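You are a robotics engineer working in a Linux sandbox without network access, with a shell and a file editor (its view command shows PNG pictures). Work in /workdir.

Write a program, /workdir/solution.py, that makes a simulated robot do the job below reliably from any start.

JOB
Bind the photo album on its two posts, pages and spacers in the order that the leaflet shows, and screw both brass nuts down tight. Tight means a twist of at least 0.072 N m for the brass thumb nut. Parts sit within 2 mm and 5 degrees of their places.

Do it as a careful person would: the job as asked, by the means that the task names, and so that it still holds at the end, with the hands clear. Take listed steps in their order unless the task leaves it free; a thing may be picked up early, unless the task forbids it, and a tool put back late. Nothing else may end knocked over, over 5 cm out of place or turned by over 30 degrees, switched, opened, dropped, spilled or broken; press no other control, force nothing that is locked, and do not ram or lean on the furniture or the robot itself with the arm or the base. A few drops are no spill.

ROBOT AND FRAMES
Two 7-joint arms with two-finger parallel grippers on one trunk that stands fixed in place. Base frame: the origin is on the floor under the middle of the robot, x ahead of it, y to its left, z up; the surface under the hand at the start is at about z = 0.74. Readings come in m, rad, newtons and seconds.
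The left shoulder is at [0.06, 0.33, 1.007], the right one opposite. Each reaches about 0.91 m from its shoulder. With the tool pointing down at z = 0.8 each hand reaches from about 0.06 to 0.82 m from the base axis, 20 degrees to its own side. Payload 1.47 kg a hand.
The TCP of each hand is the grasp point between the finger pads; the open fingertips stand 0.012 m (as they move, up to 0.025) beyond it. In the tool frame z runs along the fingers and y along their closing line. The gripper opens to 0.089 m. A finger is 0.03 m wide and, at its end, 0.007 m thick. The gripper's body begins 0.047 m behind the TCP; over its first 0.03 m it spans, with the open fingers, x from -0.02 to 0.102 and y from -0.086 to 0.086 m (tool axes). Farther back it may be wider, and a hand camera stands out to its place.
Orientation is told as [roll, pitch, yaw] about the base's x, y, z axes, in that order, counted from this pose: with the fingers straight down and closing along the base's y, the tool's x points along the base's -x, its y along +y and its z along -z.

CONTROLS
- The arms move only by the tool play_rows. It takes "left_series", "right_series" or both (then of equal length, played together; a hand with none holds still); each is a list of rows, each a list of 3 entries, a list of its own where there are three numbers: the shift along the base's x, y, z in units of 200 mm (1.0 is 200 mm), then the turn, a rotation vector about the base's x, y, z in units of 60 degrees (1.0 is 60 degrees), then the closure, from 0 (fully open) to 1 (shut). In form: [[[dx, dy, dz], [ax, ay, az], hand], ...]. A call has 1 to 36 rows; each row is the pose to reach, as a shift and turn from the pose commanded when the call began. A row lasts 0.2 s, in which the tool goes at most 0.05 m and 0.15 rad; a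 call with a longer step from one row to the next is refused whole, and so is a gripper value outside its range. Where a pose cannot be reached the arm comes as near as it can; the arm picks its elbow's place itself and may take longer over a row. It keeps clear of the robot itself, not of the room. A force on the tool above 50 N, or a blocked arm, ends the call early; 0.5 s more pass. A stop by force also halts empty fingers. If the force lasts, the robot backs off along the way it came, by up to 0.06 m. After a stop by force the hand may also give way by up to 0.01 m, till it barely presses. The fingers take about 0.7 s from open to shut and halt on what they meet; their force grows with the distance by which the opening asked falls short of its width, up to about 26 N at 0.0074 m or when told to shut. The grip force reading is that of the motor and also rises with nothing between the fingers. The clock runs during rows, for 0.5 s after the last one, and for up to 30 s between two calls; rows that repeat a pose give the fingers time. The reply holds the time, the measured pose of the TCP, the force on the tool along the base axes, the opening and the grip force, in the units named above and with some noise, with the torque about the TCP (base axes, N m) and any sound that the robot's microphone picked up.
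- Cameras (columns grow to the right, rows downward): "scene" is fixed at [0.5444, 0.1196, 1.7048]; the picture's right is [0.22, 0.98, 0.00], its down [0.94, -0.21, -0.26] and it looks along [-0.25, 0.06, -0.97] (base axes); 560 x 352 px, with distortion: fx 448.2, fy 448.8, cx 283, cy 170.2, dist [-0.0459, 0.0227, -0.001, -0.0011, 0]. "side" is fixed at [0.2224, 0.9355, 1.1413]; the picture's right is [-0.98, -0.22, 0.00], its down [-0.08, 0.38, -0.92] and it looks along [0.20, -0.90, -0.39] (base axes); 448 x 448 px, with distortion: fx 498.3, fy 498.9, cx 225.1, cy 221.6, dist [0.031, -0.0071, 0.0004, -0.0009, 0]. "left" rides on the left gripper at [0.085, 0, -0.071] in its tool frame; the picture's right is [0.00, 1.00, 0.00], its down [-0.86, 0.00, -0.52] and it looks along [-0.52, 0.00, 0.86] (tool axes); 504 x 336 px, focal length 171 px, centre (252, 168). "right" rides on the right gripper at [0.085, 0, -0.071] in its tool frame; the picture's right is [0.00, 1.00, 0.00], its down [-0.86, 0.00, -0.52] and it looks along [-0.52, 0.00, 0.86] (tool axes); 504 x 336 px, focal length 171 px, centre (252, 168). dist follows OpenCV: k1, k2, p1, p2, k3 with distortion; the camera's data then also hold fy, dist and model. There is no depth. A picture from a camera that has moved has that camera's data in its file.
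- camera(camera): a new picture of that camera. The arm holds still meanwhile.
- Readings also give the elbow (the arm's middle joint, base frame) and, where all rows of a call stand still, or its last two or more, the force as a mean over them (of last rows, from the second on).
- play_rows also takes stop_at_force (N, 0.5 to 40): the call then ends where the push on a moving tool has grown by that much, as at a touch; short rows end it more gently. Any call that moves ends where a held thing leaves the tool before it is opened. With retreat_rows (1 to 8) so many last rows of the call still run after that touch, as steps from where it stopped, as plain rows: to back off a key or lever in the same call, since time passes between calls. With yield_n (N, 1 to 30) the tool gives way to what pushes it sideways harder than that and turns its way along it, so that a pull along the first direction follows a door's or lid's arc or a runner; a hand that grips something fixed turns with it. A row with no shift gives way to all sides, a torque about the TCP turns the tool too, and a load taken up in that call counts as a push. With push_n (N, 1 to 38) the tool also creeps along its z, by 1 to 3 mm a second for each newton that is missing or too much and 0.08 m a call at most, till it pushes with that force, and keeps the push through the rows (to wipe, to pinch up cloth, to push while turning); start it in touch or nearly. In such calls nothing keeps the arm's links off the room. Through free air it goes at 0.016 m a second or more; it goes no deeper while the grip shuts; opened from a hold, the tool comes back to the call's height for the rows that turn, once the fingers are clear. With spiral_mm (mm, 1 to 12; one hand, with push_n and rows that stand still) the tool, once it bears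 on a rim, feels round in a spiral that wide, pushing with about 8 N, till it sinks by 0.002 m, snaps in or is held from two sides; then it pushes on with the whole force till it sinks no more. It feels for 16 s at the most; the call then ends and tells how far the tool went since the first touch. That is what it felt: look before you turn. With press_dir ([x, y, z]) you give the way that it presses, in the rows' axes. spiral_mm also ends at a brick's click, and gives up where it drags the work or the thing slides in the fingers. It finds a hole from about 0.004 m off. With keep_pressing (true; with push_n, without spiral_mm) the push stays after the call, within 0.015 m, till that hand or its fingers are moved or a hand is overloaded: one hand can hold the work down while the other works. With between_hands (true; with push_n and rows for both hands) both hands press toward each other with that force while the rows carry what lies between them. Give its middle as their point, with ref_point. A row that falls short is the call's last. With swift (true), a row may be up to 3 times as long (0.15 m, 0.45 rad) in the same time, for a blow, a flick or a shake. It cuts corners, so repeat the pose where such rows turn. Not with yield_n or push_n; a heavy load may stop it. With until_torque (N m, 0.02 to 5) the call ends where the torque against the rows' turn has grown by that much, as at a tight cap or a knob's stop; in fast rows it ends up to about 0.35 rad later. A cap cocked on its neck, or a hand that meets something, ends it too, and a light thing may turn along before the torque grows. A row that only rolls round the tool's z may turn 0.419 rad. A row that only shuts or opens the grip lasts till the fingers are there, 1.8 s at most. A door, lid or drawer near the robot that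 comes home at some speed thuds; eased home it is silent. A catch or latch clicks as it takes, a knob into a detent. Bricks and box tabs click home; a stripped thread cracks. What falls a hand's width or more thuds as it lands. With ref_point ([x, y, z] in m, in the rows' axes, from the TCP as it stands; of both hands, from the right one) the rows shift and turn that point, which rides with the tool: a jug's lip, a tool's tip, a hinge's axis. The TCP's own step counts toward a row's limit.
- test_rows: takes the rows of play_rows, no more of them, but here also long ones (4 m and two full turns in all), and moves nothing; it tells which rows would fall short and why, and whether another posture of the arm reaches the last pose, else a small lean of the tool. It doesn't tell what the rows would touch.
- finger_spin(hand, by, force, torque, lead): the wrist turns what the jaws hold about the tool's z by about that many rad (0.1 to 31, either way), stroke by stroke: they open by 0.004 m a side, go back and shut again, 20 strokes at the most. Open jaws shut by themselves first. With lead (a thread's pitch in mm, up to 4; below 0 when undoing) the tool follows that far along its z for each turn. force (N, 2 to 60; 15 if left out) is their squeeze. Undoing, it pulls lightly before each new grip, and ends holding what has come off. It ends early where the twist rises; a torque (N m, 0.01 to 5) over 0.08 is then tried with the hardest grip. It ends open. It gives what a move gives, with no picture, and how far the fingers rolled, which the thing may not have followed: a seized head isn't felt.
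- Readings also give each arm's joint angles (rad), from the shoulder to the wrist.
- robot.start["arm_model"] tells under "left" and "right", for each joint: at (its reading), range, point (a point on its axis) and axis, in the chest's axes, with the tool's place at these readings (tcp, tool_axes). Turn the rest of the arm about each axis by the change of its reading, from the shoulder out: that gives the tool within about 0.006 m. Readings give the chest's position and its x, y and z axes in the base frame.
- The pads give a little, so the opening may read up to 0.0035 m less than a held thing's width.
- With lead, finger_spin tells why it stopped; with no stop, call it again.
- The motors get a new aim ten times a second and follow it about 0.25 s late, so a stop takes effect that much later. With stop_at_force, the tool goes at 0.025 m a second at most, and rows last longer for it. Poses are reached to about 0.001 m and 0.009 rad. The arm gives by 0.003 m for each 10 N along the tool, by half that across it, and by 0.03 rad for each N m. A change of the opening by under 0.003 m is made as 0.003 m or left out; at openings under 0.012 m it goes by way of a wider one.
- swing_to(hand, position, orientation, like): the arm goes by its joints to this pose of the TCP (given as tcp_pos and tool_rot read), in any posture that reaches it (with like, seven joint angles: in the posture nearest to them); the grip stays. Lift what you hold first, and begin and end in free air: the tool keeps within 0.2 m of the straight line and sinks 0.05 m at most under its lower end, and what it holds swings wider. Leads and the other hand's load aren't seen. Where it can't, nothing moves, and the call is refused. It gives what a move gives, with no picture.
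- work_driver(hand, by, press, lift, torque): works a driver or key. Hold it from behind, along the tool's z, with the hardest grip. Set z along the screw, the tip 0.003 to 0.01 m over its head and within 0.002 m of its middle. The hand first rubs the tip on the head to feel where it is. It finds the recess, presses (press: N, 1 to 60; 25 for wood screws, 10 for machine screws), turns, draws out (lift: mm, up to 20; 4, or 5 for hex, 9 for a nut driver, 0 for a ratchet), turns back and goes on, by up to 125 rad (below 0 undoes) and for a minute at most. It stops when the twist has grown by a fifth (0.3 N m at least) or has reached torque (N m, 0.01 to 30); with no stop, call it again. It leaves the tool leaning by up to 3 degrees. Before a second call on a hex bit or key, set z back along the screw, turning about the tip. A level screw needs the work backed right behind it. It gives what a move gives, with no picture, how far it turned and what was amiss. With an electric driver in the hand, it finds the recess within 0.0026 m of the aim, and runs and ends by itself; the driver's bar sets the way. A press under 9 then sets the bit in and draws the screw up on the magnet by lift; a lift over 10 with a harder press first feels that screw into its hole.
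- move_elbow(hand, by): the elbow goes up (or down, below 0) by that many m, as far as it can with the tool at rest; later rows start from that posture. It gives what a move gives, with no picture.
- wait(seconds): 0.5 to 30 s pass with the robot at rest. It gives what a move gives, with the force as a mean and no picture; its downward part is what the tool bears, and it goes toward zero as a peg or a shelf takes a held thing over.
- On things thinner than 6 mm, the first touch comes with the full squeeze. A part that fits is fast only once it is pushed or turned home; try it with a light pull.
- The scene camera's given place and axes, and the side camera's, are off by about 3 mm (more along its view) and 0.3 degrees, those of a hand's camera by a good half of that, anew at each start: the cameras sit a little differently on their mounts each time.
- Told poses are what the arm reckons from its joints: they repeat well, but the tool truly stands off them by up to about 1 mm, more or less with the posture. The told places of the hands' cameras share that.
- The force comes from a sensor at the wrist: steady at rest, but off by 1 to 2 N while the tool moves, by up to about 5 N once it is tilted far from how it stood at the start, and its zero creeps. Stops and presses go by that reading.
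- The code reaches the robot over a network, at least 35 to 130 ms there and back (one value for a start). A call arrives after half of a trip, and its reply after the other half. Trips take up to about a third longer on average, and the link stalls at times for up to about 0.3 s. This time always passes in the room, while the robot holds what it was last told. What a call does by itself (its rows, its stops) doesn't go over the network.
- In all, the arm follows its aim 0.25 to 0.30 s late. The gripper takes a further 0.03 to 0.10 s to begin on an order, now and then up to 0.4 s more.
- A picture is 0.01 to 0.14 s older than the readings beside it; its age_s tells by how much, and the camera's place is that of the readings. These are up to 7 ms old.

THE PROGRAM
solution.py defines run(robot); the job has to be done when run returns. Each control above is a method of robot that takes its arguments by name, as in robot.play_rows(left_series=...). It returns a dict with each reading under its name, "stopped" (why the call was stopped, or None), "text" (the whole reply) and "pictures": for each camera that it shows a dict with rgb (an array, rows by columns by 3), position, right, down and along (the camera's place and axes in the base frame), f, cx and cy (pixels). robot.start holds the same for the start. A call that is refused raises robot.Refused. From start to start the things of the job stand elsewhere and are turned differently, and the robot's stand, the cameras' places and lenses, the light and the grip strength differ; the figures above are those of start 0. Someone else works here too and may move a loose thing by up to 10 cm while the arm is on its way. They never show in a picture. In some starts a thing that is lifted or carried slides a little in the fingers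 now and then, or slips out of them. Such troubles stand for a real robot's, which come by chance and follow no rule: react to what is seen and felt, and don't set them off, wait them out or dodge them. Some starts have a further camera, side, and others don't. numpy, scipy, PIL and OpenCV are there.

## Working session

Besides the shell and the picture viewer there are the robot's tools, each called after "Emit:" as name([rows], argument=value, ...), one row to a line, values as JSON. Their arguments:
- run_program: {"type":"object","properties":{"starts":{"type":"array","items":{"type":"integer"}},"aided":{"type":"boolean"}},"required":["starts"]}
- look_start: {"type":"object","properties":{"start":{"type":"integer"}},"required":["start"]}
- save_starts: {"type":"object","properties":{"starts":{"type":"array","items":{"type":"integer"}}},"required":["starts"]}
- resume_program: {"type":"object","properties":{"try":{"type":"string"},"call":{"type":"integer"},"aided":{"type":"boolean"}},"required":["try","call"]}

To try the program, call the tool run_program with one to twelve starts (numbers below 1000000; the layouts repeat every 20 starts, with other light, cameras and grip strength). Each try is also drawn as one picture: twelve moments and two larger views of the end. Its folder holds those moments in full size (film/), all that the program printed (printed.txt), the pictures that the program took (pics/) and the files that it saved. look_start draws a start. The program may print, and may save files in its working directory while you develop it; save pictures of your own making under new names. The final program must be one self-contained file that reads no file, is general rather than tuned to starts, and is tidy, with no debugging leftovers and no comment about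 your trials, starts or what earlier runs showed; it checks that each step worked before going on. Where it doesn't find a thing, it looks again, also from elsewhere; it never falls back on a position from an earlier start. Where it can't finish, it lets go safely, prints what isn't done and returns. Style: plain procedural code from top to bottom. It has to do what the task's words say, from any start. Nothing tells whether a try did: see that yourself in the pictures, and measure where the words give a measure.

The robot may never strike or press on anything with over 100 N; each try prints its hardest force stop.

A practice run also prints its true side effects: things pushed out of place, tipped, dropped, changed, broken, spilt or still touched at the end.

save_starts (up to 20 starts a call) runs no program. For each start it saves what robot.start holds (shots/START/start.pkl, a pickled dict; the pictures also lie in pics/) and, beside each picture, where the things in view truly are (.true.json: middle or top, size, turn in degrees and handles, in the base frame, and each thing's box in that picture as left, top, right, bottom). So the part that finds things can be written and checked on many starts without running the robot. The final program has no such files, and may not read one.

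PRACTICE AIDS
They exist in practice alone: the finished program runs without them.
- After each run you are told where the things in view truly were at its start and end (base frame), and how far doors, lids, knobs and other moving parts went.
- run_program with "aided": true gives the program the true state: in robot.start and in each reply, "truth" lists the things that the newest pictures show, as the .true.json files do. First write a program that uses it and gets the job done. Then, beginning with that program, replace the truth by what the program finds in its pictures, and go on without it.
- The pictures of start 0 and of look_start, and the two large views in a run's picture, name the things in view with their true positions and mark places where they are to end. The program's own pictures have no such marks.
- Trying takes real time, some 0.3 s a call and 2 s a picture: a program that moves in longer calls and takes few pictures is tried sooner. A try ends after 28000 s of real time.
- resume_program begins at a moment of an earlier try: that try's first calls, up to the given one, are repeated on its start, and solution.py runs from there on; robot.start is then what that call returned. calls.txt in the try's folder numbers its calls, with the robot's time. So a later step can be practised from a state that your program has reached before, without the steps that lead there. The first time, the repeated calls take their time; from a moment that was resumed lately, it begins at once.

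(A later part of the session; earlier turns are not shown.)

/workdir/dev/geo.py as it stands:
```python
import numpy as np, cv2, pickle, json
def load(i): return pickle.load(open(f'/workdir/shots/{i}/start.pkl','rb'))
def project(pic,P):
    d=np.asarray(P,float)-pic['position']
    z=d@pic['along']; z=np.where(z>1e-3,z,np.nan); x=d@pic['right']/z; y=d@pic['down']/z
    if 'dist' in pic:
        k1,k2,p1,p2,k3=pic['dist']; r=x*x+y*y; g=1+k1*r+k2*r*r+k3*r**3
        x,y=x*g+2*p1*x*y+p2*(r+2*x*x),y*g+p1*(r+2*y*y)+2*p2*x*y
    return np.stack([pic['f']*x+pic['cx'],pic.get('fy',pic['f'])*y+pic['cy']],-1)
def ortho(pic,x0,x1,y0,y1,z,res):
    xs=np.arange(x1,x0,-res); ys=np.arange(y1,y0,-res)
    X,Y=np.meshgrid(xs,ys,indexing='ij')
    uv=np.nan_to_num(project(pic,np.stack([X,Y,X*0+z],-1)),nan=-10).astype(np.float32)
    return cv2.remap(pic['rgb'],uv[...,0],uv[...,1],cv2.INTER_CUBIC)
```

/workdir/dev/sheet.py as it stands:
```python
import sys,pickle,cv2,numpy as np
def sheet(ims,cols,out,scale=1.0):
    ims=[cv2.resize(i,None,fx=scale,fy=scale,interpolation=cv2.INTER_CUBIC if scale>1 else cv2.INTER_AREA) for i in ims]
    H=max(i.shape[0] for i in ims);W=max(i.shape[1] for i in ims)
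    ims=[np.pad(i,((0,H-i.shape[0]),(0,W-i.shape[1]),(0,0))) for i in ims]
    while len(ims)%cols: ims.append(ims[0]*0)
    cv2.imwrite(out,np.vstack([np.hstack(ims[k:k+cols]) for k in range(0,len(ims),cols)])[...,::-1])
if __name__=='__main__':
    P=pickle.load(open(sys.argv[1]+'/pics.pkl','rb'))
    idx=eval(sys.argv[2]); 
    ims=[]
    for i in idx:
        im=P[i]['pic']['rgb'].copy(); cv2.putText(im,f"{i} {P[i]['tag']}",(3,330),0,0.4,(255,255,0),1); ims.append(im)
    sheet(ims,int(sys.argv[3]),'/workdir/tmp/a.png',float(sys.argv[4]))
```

Emit:
run_program(starts=[4,2], aided=true)

```text
start 4: the program ran to its end; ended at 98 s after 78 calls; force stops 0; side effects: none; picture: runs/004_start4/film.png
truly, at the start (base frame, m): album back middle [0.567, 0.129, 0.76], turned -54.0 degrees; lake page middle [0.603, 0.28, 0.759], turned -90.0 degrees; spacer strip middle [0.644, -0.026, 0.757], turned -91.0 degrees; poppies page middle [0.467, 0.39, 0.759], turned -90.0 degrees; spacer strip middle [0.589, -0.026, 0.757], turned -91.0 degrees; sunset page middle [0.603, 0.39, 0.759], turned -90.0 degrees; spacer strip middle [0.534, -0.025, 0.757], turned -91.0 degrees; daisies page middle [0.467, 0.28, 0.759], turned -90.0 degrees; album cover middle [0.598, -0.141, 0.756], turned -91.0 degrees; brass thumb nut middle [0.403, -0.121, 0.747], turned -81.0 degrees; brass thumb nut middle [0.475, -0.07, 0.754], turned -179.0 degrees; album cover board middle [0.554, -0.086, 0.748], turned -91.0 degrees; album page board middle [0.54, 0.335, 0.748], turned -90.0 degrees; cardboard base middle [0.55, -0.3, 0.745], turned 95.0 degrees; photo album leaflet middle [0.855, 0.218, 0.873], turned -103.0 degrees
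truly, at the end (base frame, m): album back middle [0.567, 0.129, 0.76], turned -54.0 degrees; lake page middle [0.603, 0.28, 0.759], turned -90.0 degrees; spacer strip middle [0.644, -0.026, 0.757], turned -91.0 degrees; poppies page middle [0.467, 0.39, 0.759], turned -90.0 degrees; spacer strip middle [0.589, -0.026, 0.757], turned -91.0 degrees; sunset page middle [0.603, 0.39, 0.759], turned -90.0 degrees; spacer strip middle [0.534, -0.025, 0.757], turned -91.0 degrees; daisies page middle [0.467, 0.28, 0.759], turned -90.0 degrees; album cover middle [0.598, -0.141, 0.756], turned -91.0 degrees; brass thumb nut middle [0.403, -0.121, 0.747], turned -81.0 degrees; brass thumb nut middle [0.475, -0.07, 0.754], turned -179.0 degrees; album cover board middle [0.554, -0.086, 0.748], turned -91.0 degrees; album page board middle [0.54, 0.335, 0.748], turned -90.0 degrees; cardboard base middle [0.55, -0.3, 0.745], turned 95.0 degrees
07, 0.555, 0.7523] r[0.0, 0.002, 3.138] F[-0.2, 0.1, 0.3] T[-0.05, -0.04, 0.01] w0.0889 g0.4 q[-0.15, 0.553, -0.298, 1.99, 0.264, 0.635, -0.623] stop:stopped in row 23 (left hand): the force on the tool changed by as much as was asked; the commanded pose now lies on the row's line, as far along as the tool got
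    > stopped in row 23 (left hand): the force on the tool changed by as much as was asked; the commanded pose now lies on the row's line, as far along as the tool got
80.6 touch0.25 left p[0.5401, 0.5554, 0.7595] r[0.0, 0.002, 3.138] F[0.5, -0.2, 0.4] T[0.03, 0.06, 0.01] w0.0669 g0.0 q[-0.148, 0.536, -0.302, 1.991, 0.255, 0.649, -0.618] stop:stopped in row 15 (left hand): the force on the tool changed by as much as was asked; the commanded pose now lies on the row's line, as far along as the tool got
    > stopped in row 15 (left hand): the force on the tool changed by as much as was asked; the commanded pose now lies on the row's line, as far along as the tool got
86.3 touch0.37 left p[0.5399, 0.5544, 0.7616] r[0.0, 0.002, 3.138] F[0.3, -0.4, -0.1] T[0.06, 0.04, 0.01] w0.0561 g0.0 q[-0.147, 0.529, -0.302, 1.995, 0.25, 0.653, -0.614] stop:stopped in row 12 (left hand): the force on the tool changed by as much as was asked; the commanded pose now lies on the row's line, as far along as the tool got
    > stopped in row 12 (left hand): the force on the tool changed by as much as was asked; the commanded pose now lies on the row's line, as far along as the tool got
91.9 touch0.83 left p[0.5406, 0.5552, 0.7652] r[0.0, 0.002, 3.138] F[0.0, -0.3, 0.1] T[0.03, 0.02, 0.01] w0.0147 g0.1 q[-0.148, 0.524, -0.304, 1.991, 0.246, 0.661, -0.611] stop:stopped in row 10 (left hand): the force on the tool changed by as much as was asked; the commanded pose now lies on the row's line, as far along as the tool got
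    > stopped in row 10 (left hand): the force on the tool changed by as much as was asked; the commanded pose now lies on the row's line, as far along as the tool got
97.2 touch1.0 left p[0.5408, 0.5547, 0.7645] r[0.0, 0.002, 3.138] F[0.4, 0.1, -0.1] T[0.0, 0.06, 0.0] w0.0 g22.8 q[-0.148, 0.525, -0.3, 1.991, 0.246, 0.66, -0.609] stop:stopped in row 11 (left hand): the force on the tool changed by as much as was asked; the commanded pose now lies on the row's line, as far along as the tool got
    > stopped in row 11 (left hand): the force on the tool changed by as much as was asked; the commanded pose now lies on the row's line, as far along as the tool got

start 2: the program ran to its end; ended at 70 s after 62 calls; force stops 0; side effects: none; picture: runs/004_start2/film.png
truly, at the start (base frame, m): album back middle [0.516, 0.128, 0.76], turned 28.0 degrees; lake page middle [0.553, 0.28, 0.759], turned -90.0 degrees; spacer strip middle [0.58, -0.025, 0.757], turned -90.0 degrees; poppies page middle [0.417, 0.39, 0.759], turned -90.0 degrees; spacer strip middle [0.525, -0.025, 0.757], turned -90.0 degrees; sunset page middle [0.553, 0.39, 0.759], turned -90.0 degrees; spacer strip middle [0.47, -0.025, 0.757], turned -90.0 degrees; daisies page middle [0.417, 0.28, 0.759], turned -90.0 degrees; album cover middle [0.535, -0.14, 0.756], turned -90.0 degrees; brass thumb nut middle [0.621, 0.036, 0.754], turned -89.0 degrees; brass thumb nut middle [0.328, -0.087, 0.746], turned 35.0 degrees; cardboard base middle [0.457, -0.292, 0.745], turned 95.0 degrees; album cover board middle [0.49, -0.085, 0.748], turned -90.0 degrees; album page board middle [0.49, 0.335, 0.748], turned -90.0 degrees; photo album leaflet middle [0.817, 0.067, 0.873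], turned -106.0 degrees
truly, at the end (base frame, m): album back middle [0.516, 0.128, 0.76], turned 28.0 degrees; lake page middle [0.553, 0.28, 0.759], turned -90.0 degrees; spacer strip middle [0.58, -0.025, 0.757], turned -90.0 degrees; poppies page middle [0.417, 0.39, 0.759], turned -90.0 degrees; spacer strip middle [0.525, -0.025, 0.757], turned -90.0 degrees; sunset page middle [0.553, 0.39, 0.759], turned -90.0 degrees; spacer strip middle [0.47, -0.025, 0.757], turned -90.0 degrees; daisies page middle [0.417, 0.28, 0.759], turned -90.0 degrees; album cover middle [0.535, -0.14, 0.756], turned -90.0 degrees; brass thumb nut middle [0.621, 0.036, 0.754], turned -89.0 degrees; brass thumb nut middle [0.328, -0.087, 0.746], turned 35.0 degrees; album cover board middle [0.49, -0.085, 0.748], turned -90.0 degrees; album page board middle [0.49, 0.335, 0.748], turned -90.0 degrees; cardboard base middle [0.457, -0.292, 0.745], turned 95.0 degrees; photo album leaflet middle [0.817, 0.067, 0.873], turned -106.0 degrees
42] F[-0.3, 0.3, -0.2] T[-0.04, -0.03, 0.0] w0.0888 g0.0 q[0.065, -0.066, 0.077, 2.634, 0.009, 0.572, 0.134] stop:None
41.1 back left p[0.4948, 0.1675, 0.8192] r[0.002, -0.002, 1.571] F[-0.4, 0.2, 0.1] T[-0.04, -0.06, 0.0] w0.0888 g0.0 q[0.016, 0.223, 0.346, 2.246, -0.12, 0.691, -1.126] stop:None
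42.5 back left p[0.4944, 0.2284, 0.8205] r[0.002, -0.002, 1.571] F[-0.7, 0.2, 0.3] T[-0.02, -0.1, 0.0] w0.0888 g0.1 q[-0.075, 0.166, 0.305, 2.314, -0.082, 0.674, -1.279] stop:None
45.8 back left p[0.4949, 0.1672, 0.8199] r[0.002, -0.002, -3.142] F[-0.4, 0.0, -0.3] T[0.0, -0.05, 0.0] w0.0888 g0.0 q[0.176, 0.211, 0.182, 2.248, -0.056, 0.686, 0.398] stop:None
47.1 back left p[0.435, 0.1683, 0.8198] r[-0.005, 0.004, -3.139] F[-0.3, 0.1, -0.2] T[-0.01, -0.04, 0.0] w0.0888 g0.2 q[0.199, 0.052, 0.209, 2.457, -0.03, 0.632, 0.433] stop:None
49.8 back left p[0.4951, 0.1672, 0.8203] r[0.005, 0.0, -1.887] F[-0.4, -0.1, -0.2] T[0.01, -0.06, 0.0] w0.0888 g0.1 q[0.271, 0.204, 0.089, 2.253, -0.03, 0.679, 1.635] stop:None
51.1 back left p[0.4757, 0.1107, 0.8201] r[-0.003, 0.003, -1.887] F[-0.1, -0.4, -0.3] T[0.07, -0.01, -0.01] w0.0888 g0.0 q[0.358, 0.227, 0.131, 2.224, -0.049, 0.698, 1.778] stop:None
53.9  left p[0.4508, 0.4201, 0.9202] r[0.003, -0.005, -3.137] F[-0.1, -0.1, -0.2] T[0.03, -0.01, 0.0] w0.0888 g0.1 q[0.0, -0.171, -0.22, 2.361, -0.044, 0.953, -0.187] stop:None
56.5 brass thumb nut right p[0.6108, 0.0358, 0.8097] r[-0.004, -0.002, 3.142] F[0.1, 0.2, 0.3] T[-0.01, 0.01, 0.0] w0.0888 g0.0 q[0.553, 0.829, 0.047, 1.283, -0.037, 1.03, 0.604] stop:None
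57.8 brass thumb nut right p[0.5614, 0.0363, 0.7951] r[-0.004, -0.002, 3.142] F[0.1, 0.1, 0.1] T[-0.01, 0.0, 0.0] w0.0888 g0.1 q[0.588, 0.703, 0.052, 1.546, -0.04, 0.892, 0.654] stop:None
61.1 brass thumb nut right p[0.3173, -0.0877, 0.8093] r[-0.005, -0.002, 3.142] F[0.0, 0.2, 0.1] T[-0.04, 0.0, 0.0] w0.0888 g0.1 q[0.634, -0.084, 0.122, 2.658, 0.03, 0.565, 0.731] stop:None
62.4 brass thumb nut right p[0.2686, -0.0864, 0.7947] r[0.0, 0.003, 3.14] F[-0.1, 0.0, 0.1] T[0.01, -0.02, 0.01] w0.0888 g0.1 q[0.682, -0.141, 0.19, 2.779, 0.052, 0.499, 0.829] stop:None
65.8 album cover right p[0.5253, -0.1401, 0.8106] r[0.004, -0.002, -3.142] F[-0.3, -0.1, -0.1] T[0.02, -0.05, 0.01] w0.0888 g0.2 q[0.412, 0.332, -0.024, 2.1, 0.01, 0.714, 0.38] stop:None
67.5 spacer strip right p[0.5692, -0.0239, 0.8096] r[-0.003, 0.0, -3.142] F[-0.1, 0.0, 0.2] T[0.01, -0.02, 0.0] w0.0888 g0.2 q[0.527, 0.593, 0.014, 1.688, -0.007, 0.859, 0.543] stop:None
```

```bash
cd /workdir; grep -v "touch" runs/004_start4/printed.txt | cut -c1-200 | head -14;  grep "touch" runs/004_start4/printed.txt | cut -c1-130; python3 - <<'E'
import pickle
for r in ('4','2'):
    P=pickle.load(open(f'runs/004_start{r}/pics.pkl','rb')); print([(i,p['tag']) for i,p in enumerate(P)])
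E
python3 dev/sheet.py runs/004_start2 "[1,2,18,19,20,21,22,23,24,25,26,27]" 3 1.2
```

```text
4.0 survey right p[0.4701, -0.1405, 0.9999] r[0.002, 0.0, -3.138] F[0.0, 0.2, 0.3] T[-0.03, 0.0, 0.0] w0.0889 g0.0 q[0.515, -0.079, -0.079, 2.032, -0.007, 1.189, 0.436] stop:None
7.8 survey left p[0.47, 0.3202, 1.0002] r[-0.002, -0.002, 3.14] F[-0.7, -0.4, -0.1] T[0.06, -0.1, 0.0] w0.0889 g0.1 q[0.051, -0.218, -0.024, 2.175, -0.007, 1.185, 0.028] stop:None
9.7 g0.25 left p[0.4699, 0.3201, 1.0002] r[-0.002, -0.002, 3.14] F[-0.3, 0.0, 0.0] T[0.0, -0.03, 0.0] w0.0669 g0.0 q[0.051, -0.218, -0.024, 2.176, -0.007, 1.185, 0.028] stop:None
11.6 g0.37 left p[0.4699, 0.3201, 1.0002] r[-0.002, -0.002, 3.14] F[-0.5, -0.4, -0.1] T[0.05, -0.06, 0.0] w0.0561 g0.0 q[0.051, -0.218, -0.024, 2.176, -0.007, 1.185, 0.028] stop:None
13.6 g0.83 left p[0.4699, 0.3201, 1.0002] r[-0.002, -0.002, 3.14] F[0.0, -0.1, 0.2] T[0.02, 0.01, 0.0] w0.0156 g0.1 q[0.051, -0.218, -0.024, 2.176, -0.007, 1.185, 0.028] stop:None
15.4 g1.0 left p[0.4699, 0.3201, 1.0002] r[-0.002, -0.002, 3.14] F[-0.2, -0.2, 0.0] T[0.03, -0.02, 0.0] w0.0 g22.7 q[0.051, -0.218, -0.024, 2.176, -0.007, 1.185, 0.028] stop:None
17.7 g0 left p[0.4699, 0.3201, 1.0002] r[-0.002, -0.002, 3.14] F[-0.2, -0.3, 0.0] T[0.03, -0.02, 0.0] w0.0889 g0.1 q[0.051, -0.218, -0.024, 2.176, -0.007, 1.185, 0.028] stop:None
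19.5 g0.25 right p[0.47, -0.1405, 1.0] r[0.002, 0.0, 3.142] F[-0.2, -0.2, 0.1] T[0.02, -0.03, -0.01] w0.0669 g0.1 q[0.515, -0.079, -0.079, 2.033, -0.007, 1.189, 0.44] stop:None
21.3 g0.37 right p[0.47, -0.1405, 1.0] r[0.002, 0.0, 3.142] F[-0.1, 0.1, 0.1] T[-0.01, -0.02, 0.0] w0.0561 g0.0 q[0.515, -0.079, -0.079, 2.033, -0.007, 1.189, 0.44] stop:None
23.4 g0.83 right p[0.47, -0.1405, 1.0] r[0.002, 0.0, 3.142] F[-0.2, -0.2, 0.3] T[0.03, -0.04, -0.01] w0.0147 g0.1 q[0.515, -0.079, -0.079, 2.033, -0.007, 1.189, 0.44] stop:None
25.2 g1.0 right p[0.4699, -0.1405, 1.0] r[0.002, 0.0, 3.142] F[-0.2, 0.0, 0.0] T[0.0, -0.04, -0.01] w0.0 g22.4 q[0.515, -0.079, -0.079, 2.033, -0.007, 1.189, 0.44] stop:None
27.4 g0 right p[0.47, -0.1405, 1.0] r[0.002, 0.0, 3.142] F[-0.4, 0.0, 0.0] T[0.0, -0.06, 0.0] w0.0889 g0.0 q[0.515, -0.079, -0.079, 2.033, -0.007, 1.189, 0.44] stop:None
29.5 lake page left p[0.6031, 0.2797, 0.809] r[0.0, -0.002, 3.142] F[0.3, -0.5, 0.4] T[0.07, 0.06, -0.01] w0.0889 g0.1 q[0.086, 0.454, 0.007, 1.916, -0.005, 0.773, 0.096] stop:None
31.1 sunset page left p[0.6025, 0.3899, 0.8108] r[0.0, 0.0, -3.142] F[0.0, -0.2, -0.2] T[0.03, 0.01, 0.0] w0.0889 g0.0 q[-0.079, 0.45, -0.035, 1.916, 0.021, 0.775, -0.124] stop:None
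74.1 touch0 left p[0.5407, 0.555, 0.7523] r[0.0, 0.002, 3.138] F[-0.2, 0.1, 0.3] T[-0.05, -0.04, 0.01] w0.0889 g0.4 q[-0.15, 0.553
80.6 touch0.25 left p[0.5401, 0.5554, 0.7595] r[0.0, 0.002, 3.138] F[0.5, -0.2, 0.4] T[0.03, 0.06, 0.01] w0.0669 g0.0 q[-0.148, 0.
86.3 touch0.37 left p[0.5399, 0.5544, 0.7616] r[0.0, 0.002, 3.138] F[0.3, -0.4, -0.1] T[0.06, 0.04, 0.01] w0.0561 g0.0 q[-0.147, 0
91.9 touch0.83 left p[0.5406, 0.5552, 0.7652] r[0.0, 0.002, 3.138] F[0.0, -0.3, 0.1] T[0.03, 0.02, 0.01] w0.0147 g0.1 q[-0.148, 0.
97.2 touch1.0 left p[0.5408, 0.5547, 0.7645] r[0.0, 0.002, 3.138] F[0.4, 0.1, -0.1] T[0.0, 0.06, 0.0] w0.0 g22.8 q[-0.148, 0.525, 
[(0, 'truth'), (1, 'survey'), (2, 'survey'), (3, 'survey'), (4, 'fing0.25'), (5, 'fing0.37'), (6, 'fing0.83'), (7, 'fing1.0'), (8, 'fing0'), (9, 'fing0.25'), (10, 'fing0.37'), (11, 'fing0.83'), (12, 'fing1.0'), (13, 'fing0'), (14, 'lake page'), (15, 'sunset page'), (16, 'poppies page'), (17, 'daisies page'), (18, 'back'), (19, 'back'), (20, 'back'), (21, 'back'), (22, 'back'), (23, 'back'), (24, 'brass thumb nut'), (25, 'brass thumb nut'), (26, 'brass thumb nut'), (27, 'brass thumb nut'), (28, 'album cover'), (29, 'spacer strip')]
[(0, 'truth'), (1, 'survey'), (2, 'survey'), (3, 'survey'), (4, 'fing0.25'), (5, 'fing0.37'), (6, 'fing0.83'), (7, 'fing1.0'), (8, 'fing0'), (9, 'fing0.25'), (10, 'fing0.37'), (11, 'fing0.83'), (12, 'fing1.0'), (13, 'fing0'), (14, 'lake page'), (15, 'sunset page'), (16, 'poppies page'), (17, 'daisies page'), (18, 'back'), (19, 'back'), (20, 'back'), (21, 'back'), (22, 'back'), (23, 'back'), (24, 'brass thumb nut'), (25, 'brass thumb nut'), (26, 'brass thumb nut'), (27, 'brass thumb nut'), (28, 'album cover'), (29, 'spacer strip')]
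```

View /workdir/tmp/a.png

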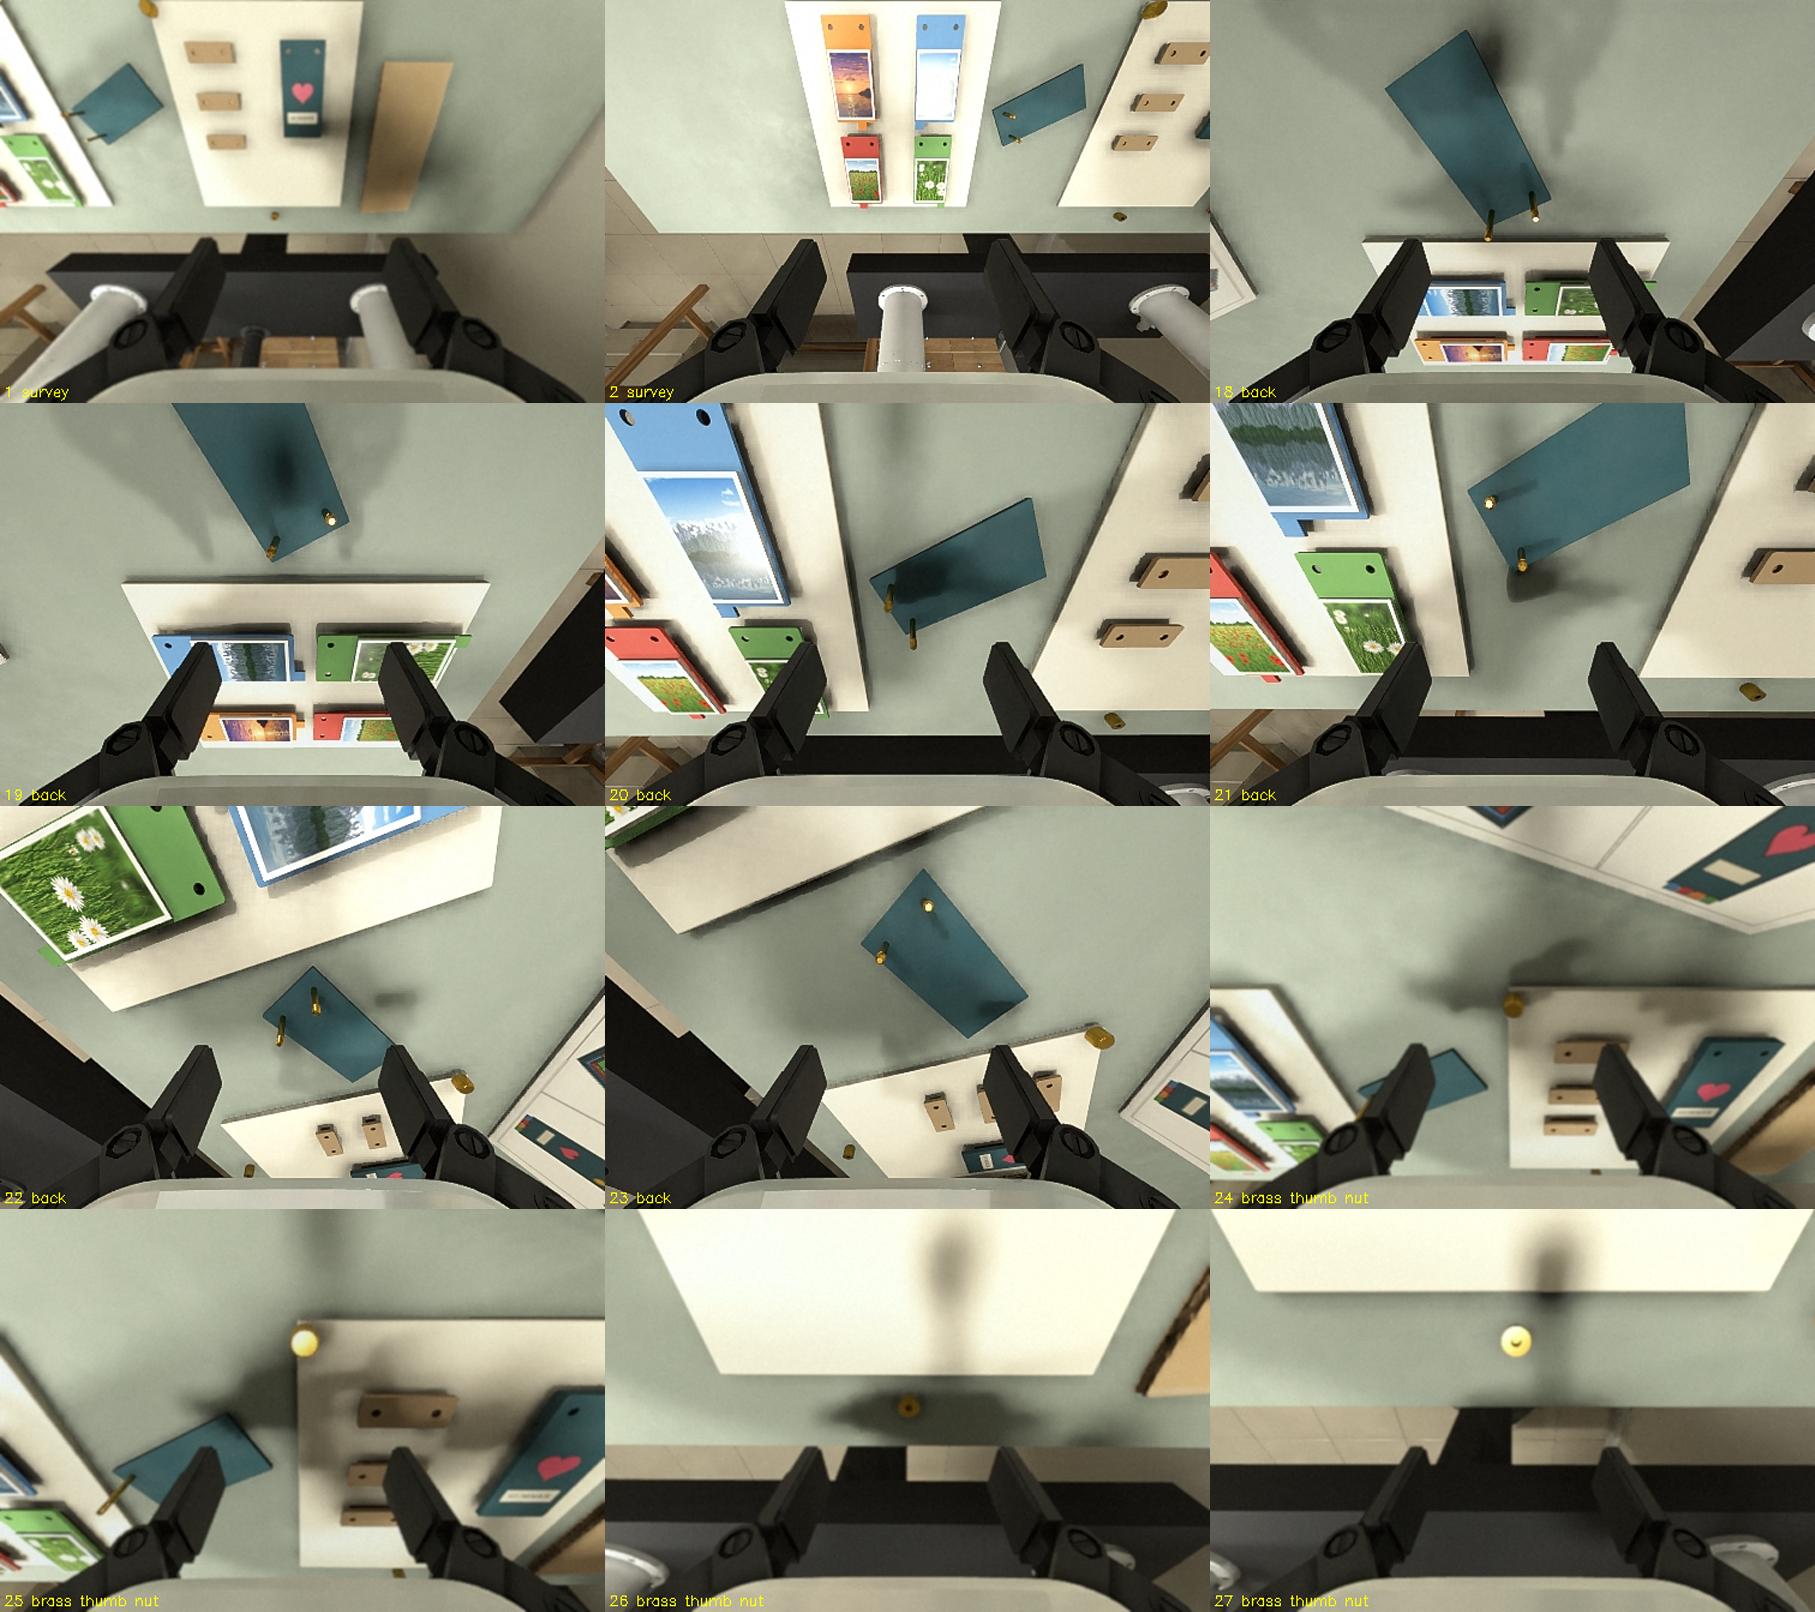

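```bash
cd /workdir; cat > tmp/z.py <<'E'
import sys; sys.path.insert(0,'dev')
from geo import *; from sheet import sheet
P2=pickle.load(open('runs/004_start2/pics.pkl','rb')); P4=pickle.load(open('runs/004_start4/pics.pkl','rb')); P3=pickle.load(open('runs/003_start4/pics.pkl','rb'))
def crop(p,u,v,r=40): 
    im=np.pad(p['pic']['rgb'],((r,r),(r,r),(0,0))); return im[v:v+2*r,u:u+2*r]
ims=[crop(P2[18],252,175),crop(P2[19],250,110),crop(P2[21],245,110),crop(P2[22],248,180),crop(P3[6],80,160),
 crop(P2[24],252,165),crop(P2[25],252,110),crop(P2[26],252,165),crop(P2[27],252,110),crop(P3[8],250,140),
 crop(P4[24],252,165),crop(P4[25],252,110),crop(P4[26],252,165),crop(P4[27],252,110),crop(P3[9],250,140),
 crop(P4[8],170,220),crop(P4[5],200,205),crop(P4[6],252,200),crop(P4[7],252,200),crop(P2[11],252,200)]
sheet(ims,5,'tmp/a.png',4.5)
E
python3 tmp/z.py
```

```text
(no output)
```

View /workdir/tmp/a.png

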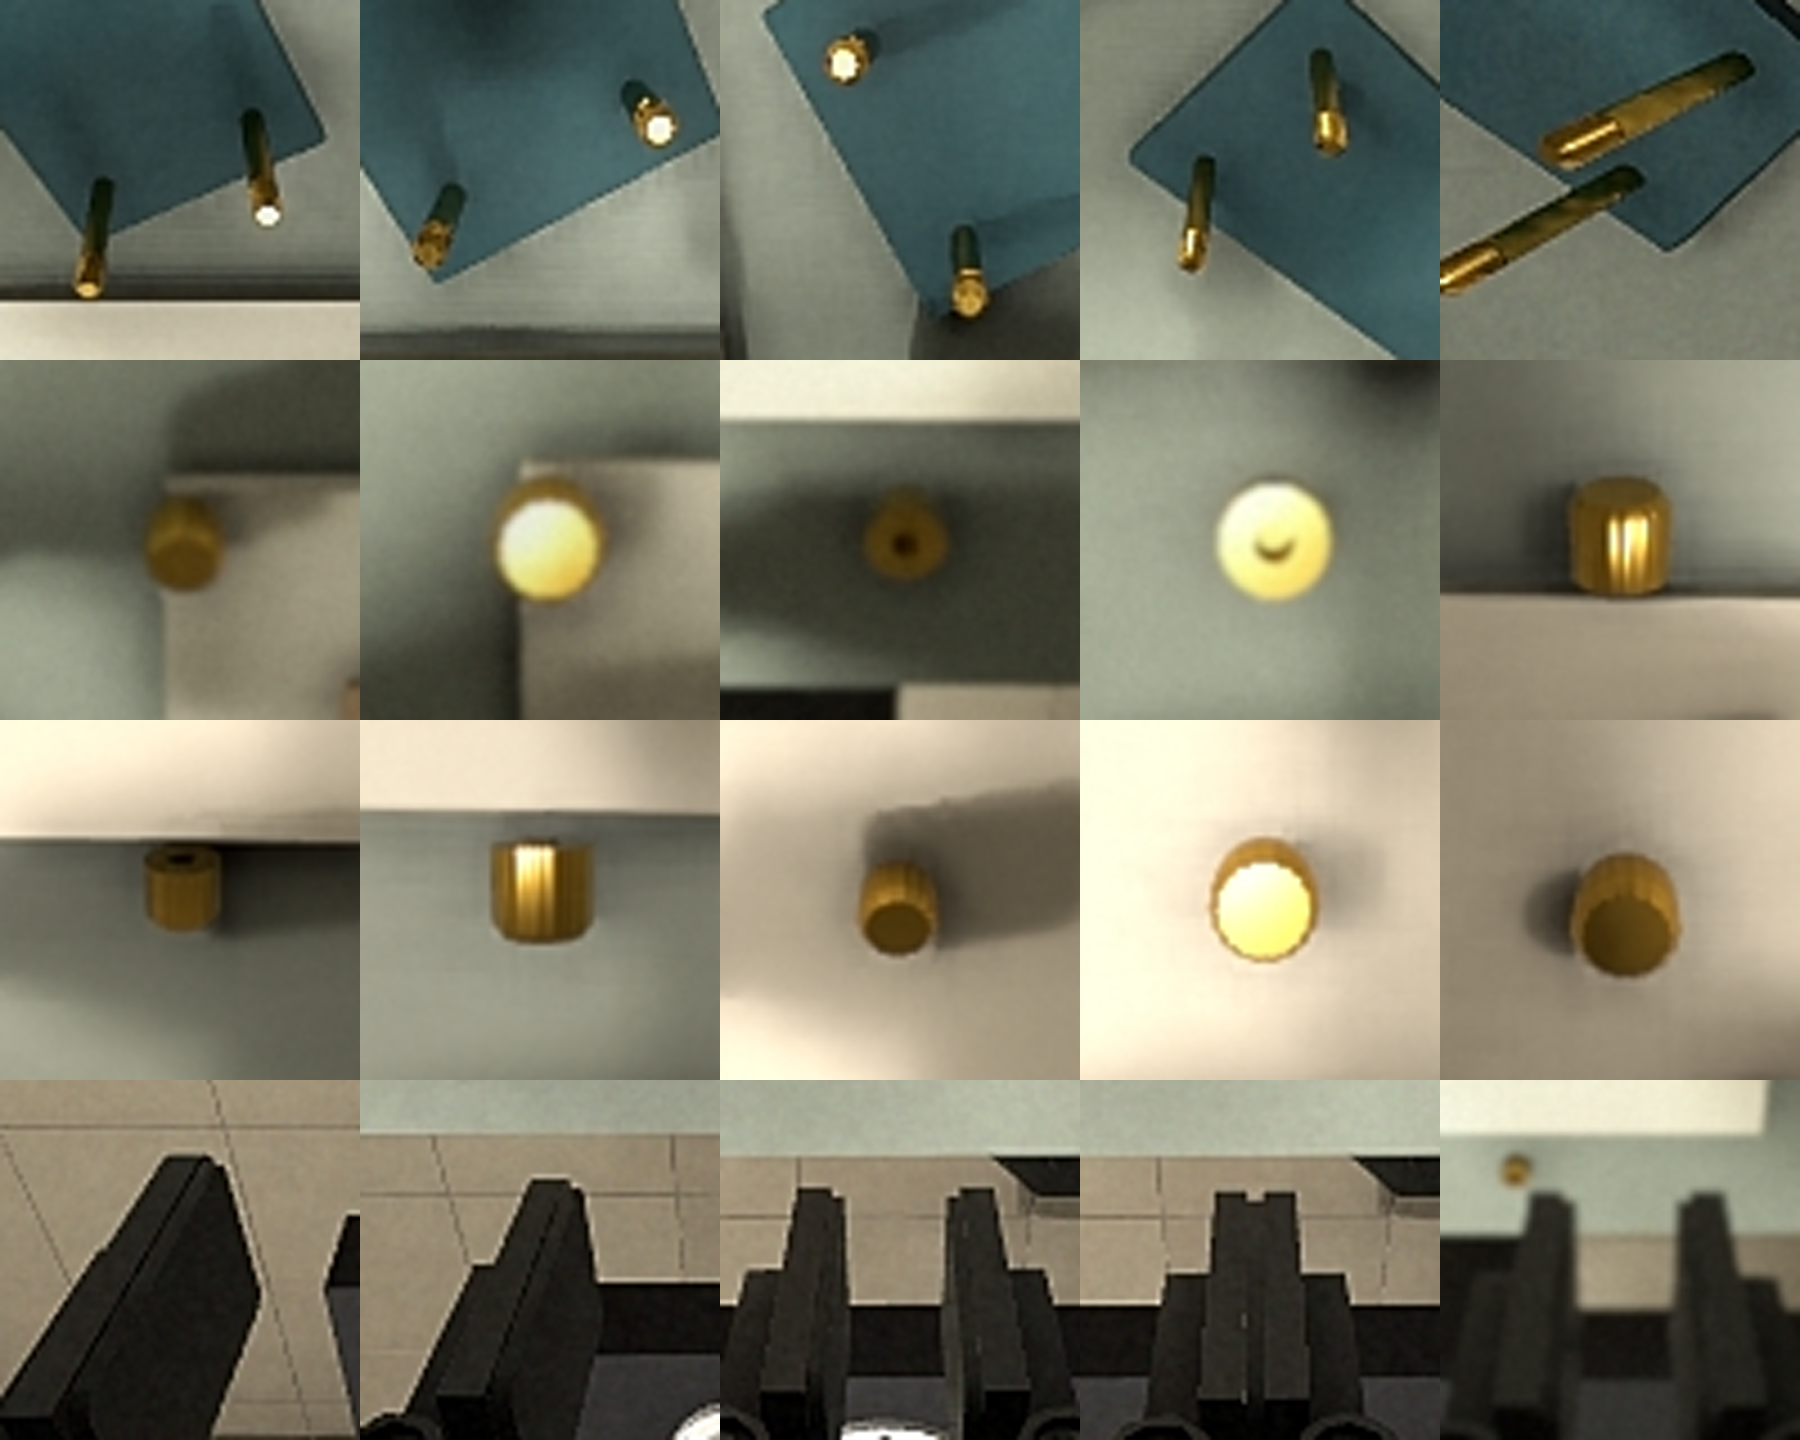

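```bash
cd /workdir; cat > tmp/cal.py <<'E'
import sys; sys.path.insert(0,'dev')
from geo import *; from sheet import sheet
from scipy.spatial.transform import Rotation as Rot
from scipy.ndimage import map_coordinates, gaussian_filter1d
np.set_printoptions(precision=2,suppress=True,linewidth=200)
def adj(pic,c):
    A=np.array([pic['right'],pic['down'],pic['along']]).T
    T=A@np.array([[0,1,0],[-0.856,0,-0.517],[-0.517,0,0.856]])
    A2=A@Rot.from_rotvec(c[3:6]*1e-3).as_matrix()
    return dict(pic,position=np.array(pic['position'])+T@c[:3]*1e-3,right=A2[:,0],down=A2[:,1],along=A2[:,2])
def seg(a,b,n):
    t=(np.arange(n)+.5)[:,None]/n; a=np.array(a,float);b=np.array(b,float)
    return a+(b-a)*t,np.tile((b-a)/np.linalg.norm(b-a),(n,1))
def plate(x0,x1,w,z0,z1,cam,m=4):
    out=[]
    for s in (1,-1):
        z=z0 if s*cam[1]>w/2 else z1; out.append(seg([x0+m,s*w/2,z],[x1-m,s*w/2,z],20))
    out.append(seg([x1,-w/2+m,z0 if cam[0]>x1 else z1],[x1,w/2-m,z0 if cam[0]>x1 else z1],12))
    out.append(seg([x0,-w/2+m,z0 if cam[0]<x0 else z1],[x0,w/2-m,z0 if cam[0]<x0 else z1],12))
    return out
def ring(c,r,a):
    return np.array(c)+r*np.stack([np.cos(a),np.sin(a),0*a],1),np.stack([-np.sin(a),np.cos(a),0*a],1)
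def post(c,r,z0,z1,cam):
    b=np.arctan2(cam[1]-c[1],cam[0]-c[0]); d=np.hypot(cam[1]-c[1],cam[0]-c[0]); g=np.arccos(min(1,r/d)); out=[]
    for s in (1,-1):
        p=np.array(c)+r*np.array([np.cos(b+s*g),np.sin(b+s*g)]); out.append(seg([*p,z0],[*p,z1],8))
    out.append(ring([*c,z1],r,b+np.pi+np.linspace(-1.2,1.2,5)))
    return out
def measure(pic,P,T,reach):
    uv=project(pic,P); t=project(pic,P+T*1e-4)-uv; t/=np.linalg.norm(t,axis=1)[:,None]; n=np.stack([-t[:,1],t[:,0]],1)
    s=np.arange(-reach-1,reach+1.01,0.25); img=pic['rgb'].astype(np.float32)
    q=(uv[:,None]+n[:,None]*s[None,:,None]).astype(np.float32); q=np.nan_to_num(q)
    pr=cv2.remap(img,q[...,0],q[...,1],cv2.INTER_CUBIC)
    g=np.linalg.norm(gaussian_filter1d(pr,2.5,axis=1,order=1,mode='nearest'),axis=2)*4
    k=g[:,4:-4].argmax(1)+4; i=np.arange(len(k)); a,b,c=g[i,k-1],g[i,k],g[i,k+1]
    off=s[k]+0.25*np.clip((a-c)/(2*(a-2*b+c)-1e-9),-1,1)
    ok=(b>5)&(k>4)&(k<len(s)-5)&(uv[:,0]>3)&(uv[:,0]<500)&(uv[:,1]>3)&(uv[:,1]<290)
    return uv+n*off[:,None],n,ok
def solve(pics,model,x,sig,reaches=(6,4,3,2,2,1.5,1.5),show=None):
    x=np.array(x,float); x0=x.copy(); sig=np.array(sig,float)
    for reach in reaches:
        M=[]
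        for k,p in enumerate(pics):
            pc,P,T=model(x,p,k); M.append(measure(pc,P,T,reach))
        def res(x):
            r=[]
            for k,(p,(e,n,ok)) in enumerate(zip(pics,M)):
                pc,P,T=model(x,p,k); r.append(np.nan_to_num(((project(pc,P)-e)*n).sum(1))[ok])
            return np.concatenate(r)
        for it in range(3):
            r=res(x); J=np.stack([(res(x+0.01*e)-r)/0.01 for e in np.eye(len(x))],1); J[np.abs(J)>50]=0
            w=1/(1+(r/(0.2*reach))**2)/0.5**2
            H=J.T@(J*w[:,None])+np.diag(1/sig**2); x-=np.linalg.solve(H,J.T@(w*r)+(x-x0)/sig**2)
    if show:
        ims=[]
        for k,(p,(e,n,ok)) in enumerate(zip(pics,M)):
            pc,P,T=model(x,p,k); uv=project(pc,P); im=cv2.resize(p['rgb'],None,fx=3,fy=3,interpolation=cv2.INTER_CUBIC)
            for q in np.nan_to_num(uv): cv2.circle(im,(int(q[0]*3+1.5),int(q[1]*3+1.5)),1,(255,0,0),-1)
            ims.append(im[:700,400:1100])
        sheet(ims,3,show,0.8)
    return x,np.sqrt(np.diag(np.linalg.inv(H))),np.median(np.abs(r))
def world(parts,x,y,a):
    R=Rot.from_euler('z',a,degrees=True).as_matrix()
    P=np.vstack([p for p,t in parts]);T=np.vstack([t for p,t in parts])
    return (P@R.T+[x,y,740])*1e-3,T@R.T
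def local(pc,x,y,a): return (pc['position']*1e3-[x,y,740])@Rot.from_euler('z',a,degrees=True).as_matrix()
if __name__=='__main__':
  for st in (2,4):
    PP=pickle.load(open(f'runs/004_start{st}/pics.pkl','rb')); tr=PP[0]['truth']
    b=[t for t in tr if t['name']=='album back'][0]
    def model(x,p,k):
        pc=adj(dict(p,cx=p['cx']-0.5,cy=p['cy']-0.5),x[3:9]); cam=local(pc,*x[:3]); L,W,H,px,sp,r,top=x[9:16]
        parts=plate(-L/2,L/2,W,0,H,cam)+post([px,sp/2],r,H+3,top,cam)+post([px,-sp/2],r,H+3,top,cam)
        return (pc,*world(parts,*x[:3]))
    x,e,m=solve([p['pic'] for p in PP[18:24]],model,[b['centre'][0]*1e3,b['centre'][1]*1e3,b['yaw']+90,0,0,0,0,0,0,120,60,4,48,36,2.5,39.3],[2,2,2,2,2,2,3,3,3,.1,.1,1,3,3,.5,1],show='tmp/a.png')
    print(b['centre'],b['yaw']+90,x,e,m,sep='\n')
    cal=x[3:9]
    for k,n in enumerate(('lake page','sunset page','poppies page','daisies page')):
        b=[t for t in tr if t['name']==n][0]
        def model(x,p,k):
            pc=adj(dict(p,cx=p['cx']-0.5,cy=p['cy']-0.5),cal); cam=local(pc,*x[:3]); L,W,H,hx,sp,r=x[3:9]
            parts=plate(-L/2,L/2,W,16,16+H,cam)+[ring([hx,s*sp/2,16+H],r,np.linspace(0,6.28,16)) for s in (1,-1)]
            return (pc,*world(parts,*x[:3]))
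        x,e,m=solve([PP[14+k]['pic']],model,[b['centre'][0]*1e3+5,b['centre'][1]*1e3,b['yaw']+90,116,56,3,47,36,3],[2,2,2,2,.1,1,3,3,.5],show='tmp/b.png')
        print(n,b['centre'],x,m)
E
python3 tmp/cal.py
```

```text
[0.516, 0.128, 0.76]
118.0
[515.77 127.67 117.77  -1.05   1.56   4.77   1.55  -0.29   0.38 119.97  59.97   3.83  47.04  35.89   2.25  37.53]
[0.05 0.06 0.07 0.2  0.19 0.29 1.33 1.14 1.02 0.08 0.07 0.3  0.08 0.12 0.04 0.32]
0.15676299610628808
lake page [0.553, 0.28, 0.759] [561.84 279.97  -0.31 114.96  55.98   1.16  43.11  36.15   2.93] 0.11984076711971106
sunset page [0.553, 0.39, 0.759] [559.88 389.44  -0.11 111.58  55.98   0.66  44.71  36.07   2.89] 0.06375750672695418
poppies page [0.417, 0.39, 0.759] [425.27 389.49  -0.07 114.16  55.97   0.68  43.27  36.08   2.94] 0.08156620824795163
daisies page [0.417, 0.28, 0.759] [424.9  279.74  -0.16 114.74  55.97   0.64  43.52  36.16   2.96] 0.07776404829753081
[0.567, 0.129, 0.76]
36.0
[566.98 127.94  35.86  -0.58   0.78   0.53   4.18   0.4    1.72 119.98  59.99   4.43  47.07  35.98   2.29  38.08]
[0.06 0.06 0.07 0.2  0.19 0.29 1.35 1.2  1.01 0.09 0.07 0.29 0.08 0.12 0.04 0.32]
0.17505617186791295
lake page [0.603, 0.28, 0.759] [609.75 279.62  -0.58 112.88  55.97   0.5   45.34  36.41   2.95] 0.17259451771174655
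sunset page [0.603, 0.39, 0.759] [610.24 389.26  -0.26 111.77  55.99   1.15  44.77  36.13   2.96] 0.12677351029011552
poppies page [0.467, 0.39, 0.759] [474.17 389.27  -0.14 111.82  55.99   0.97  44.99  36.25   2.99] 0.08472207188155849
daisies page [0.467, 0.28, 0.759] [473.75 279.91  -0.5  112.42  55.97   0.53  45.22  36.34   2.99] 0.1361874323175608
```

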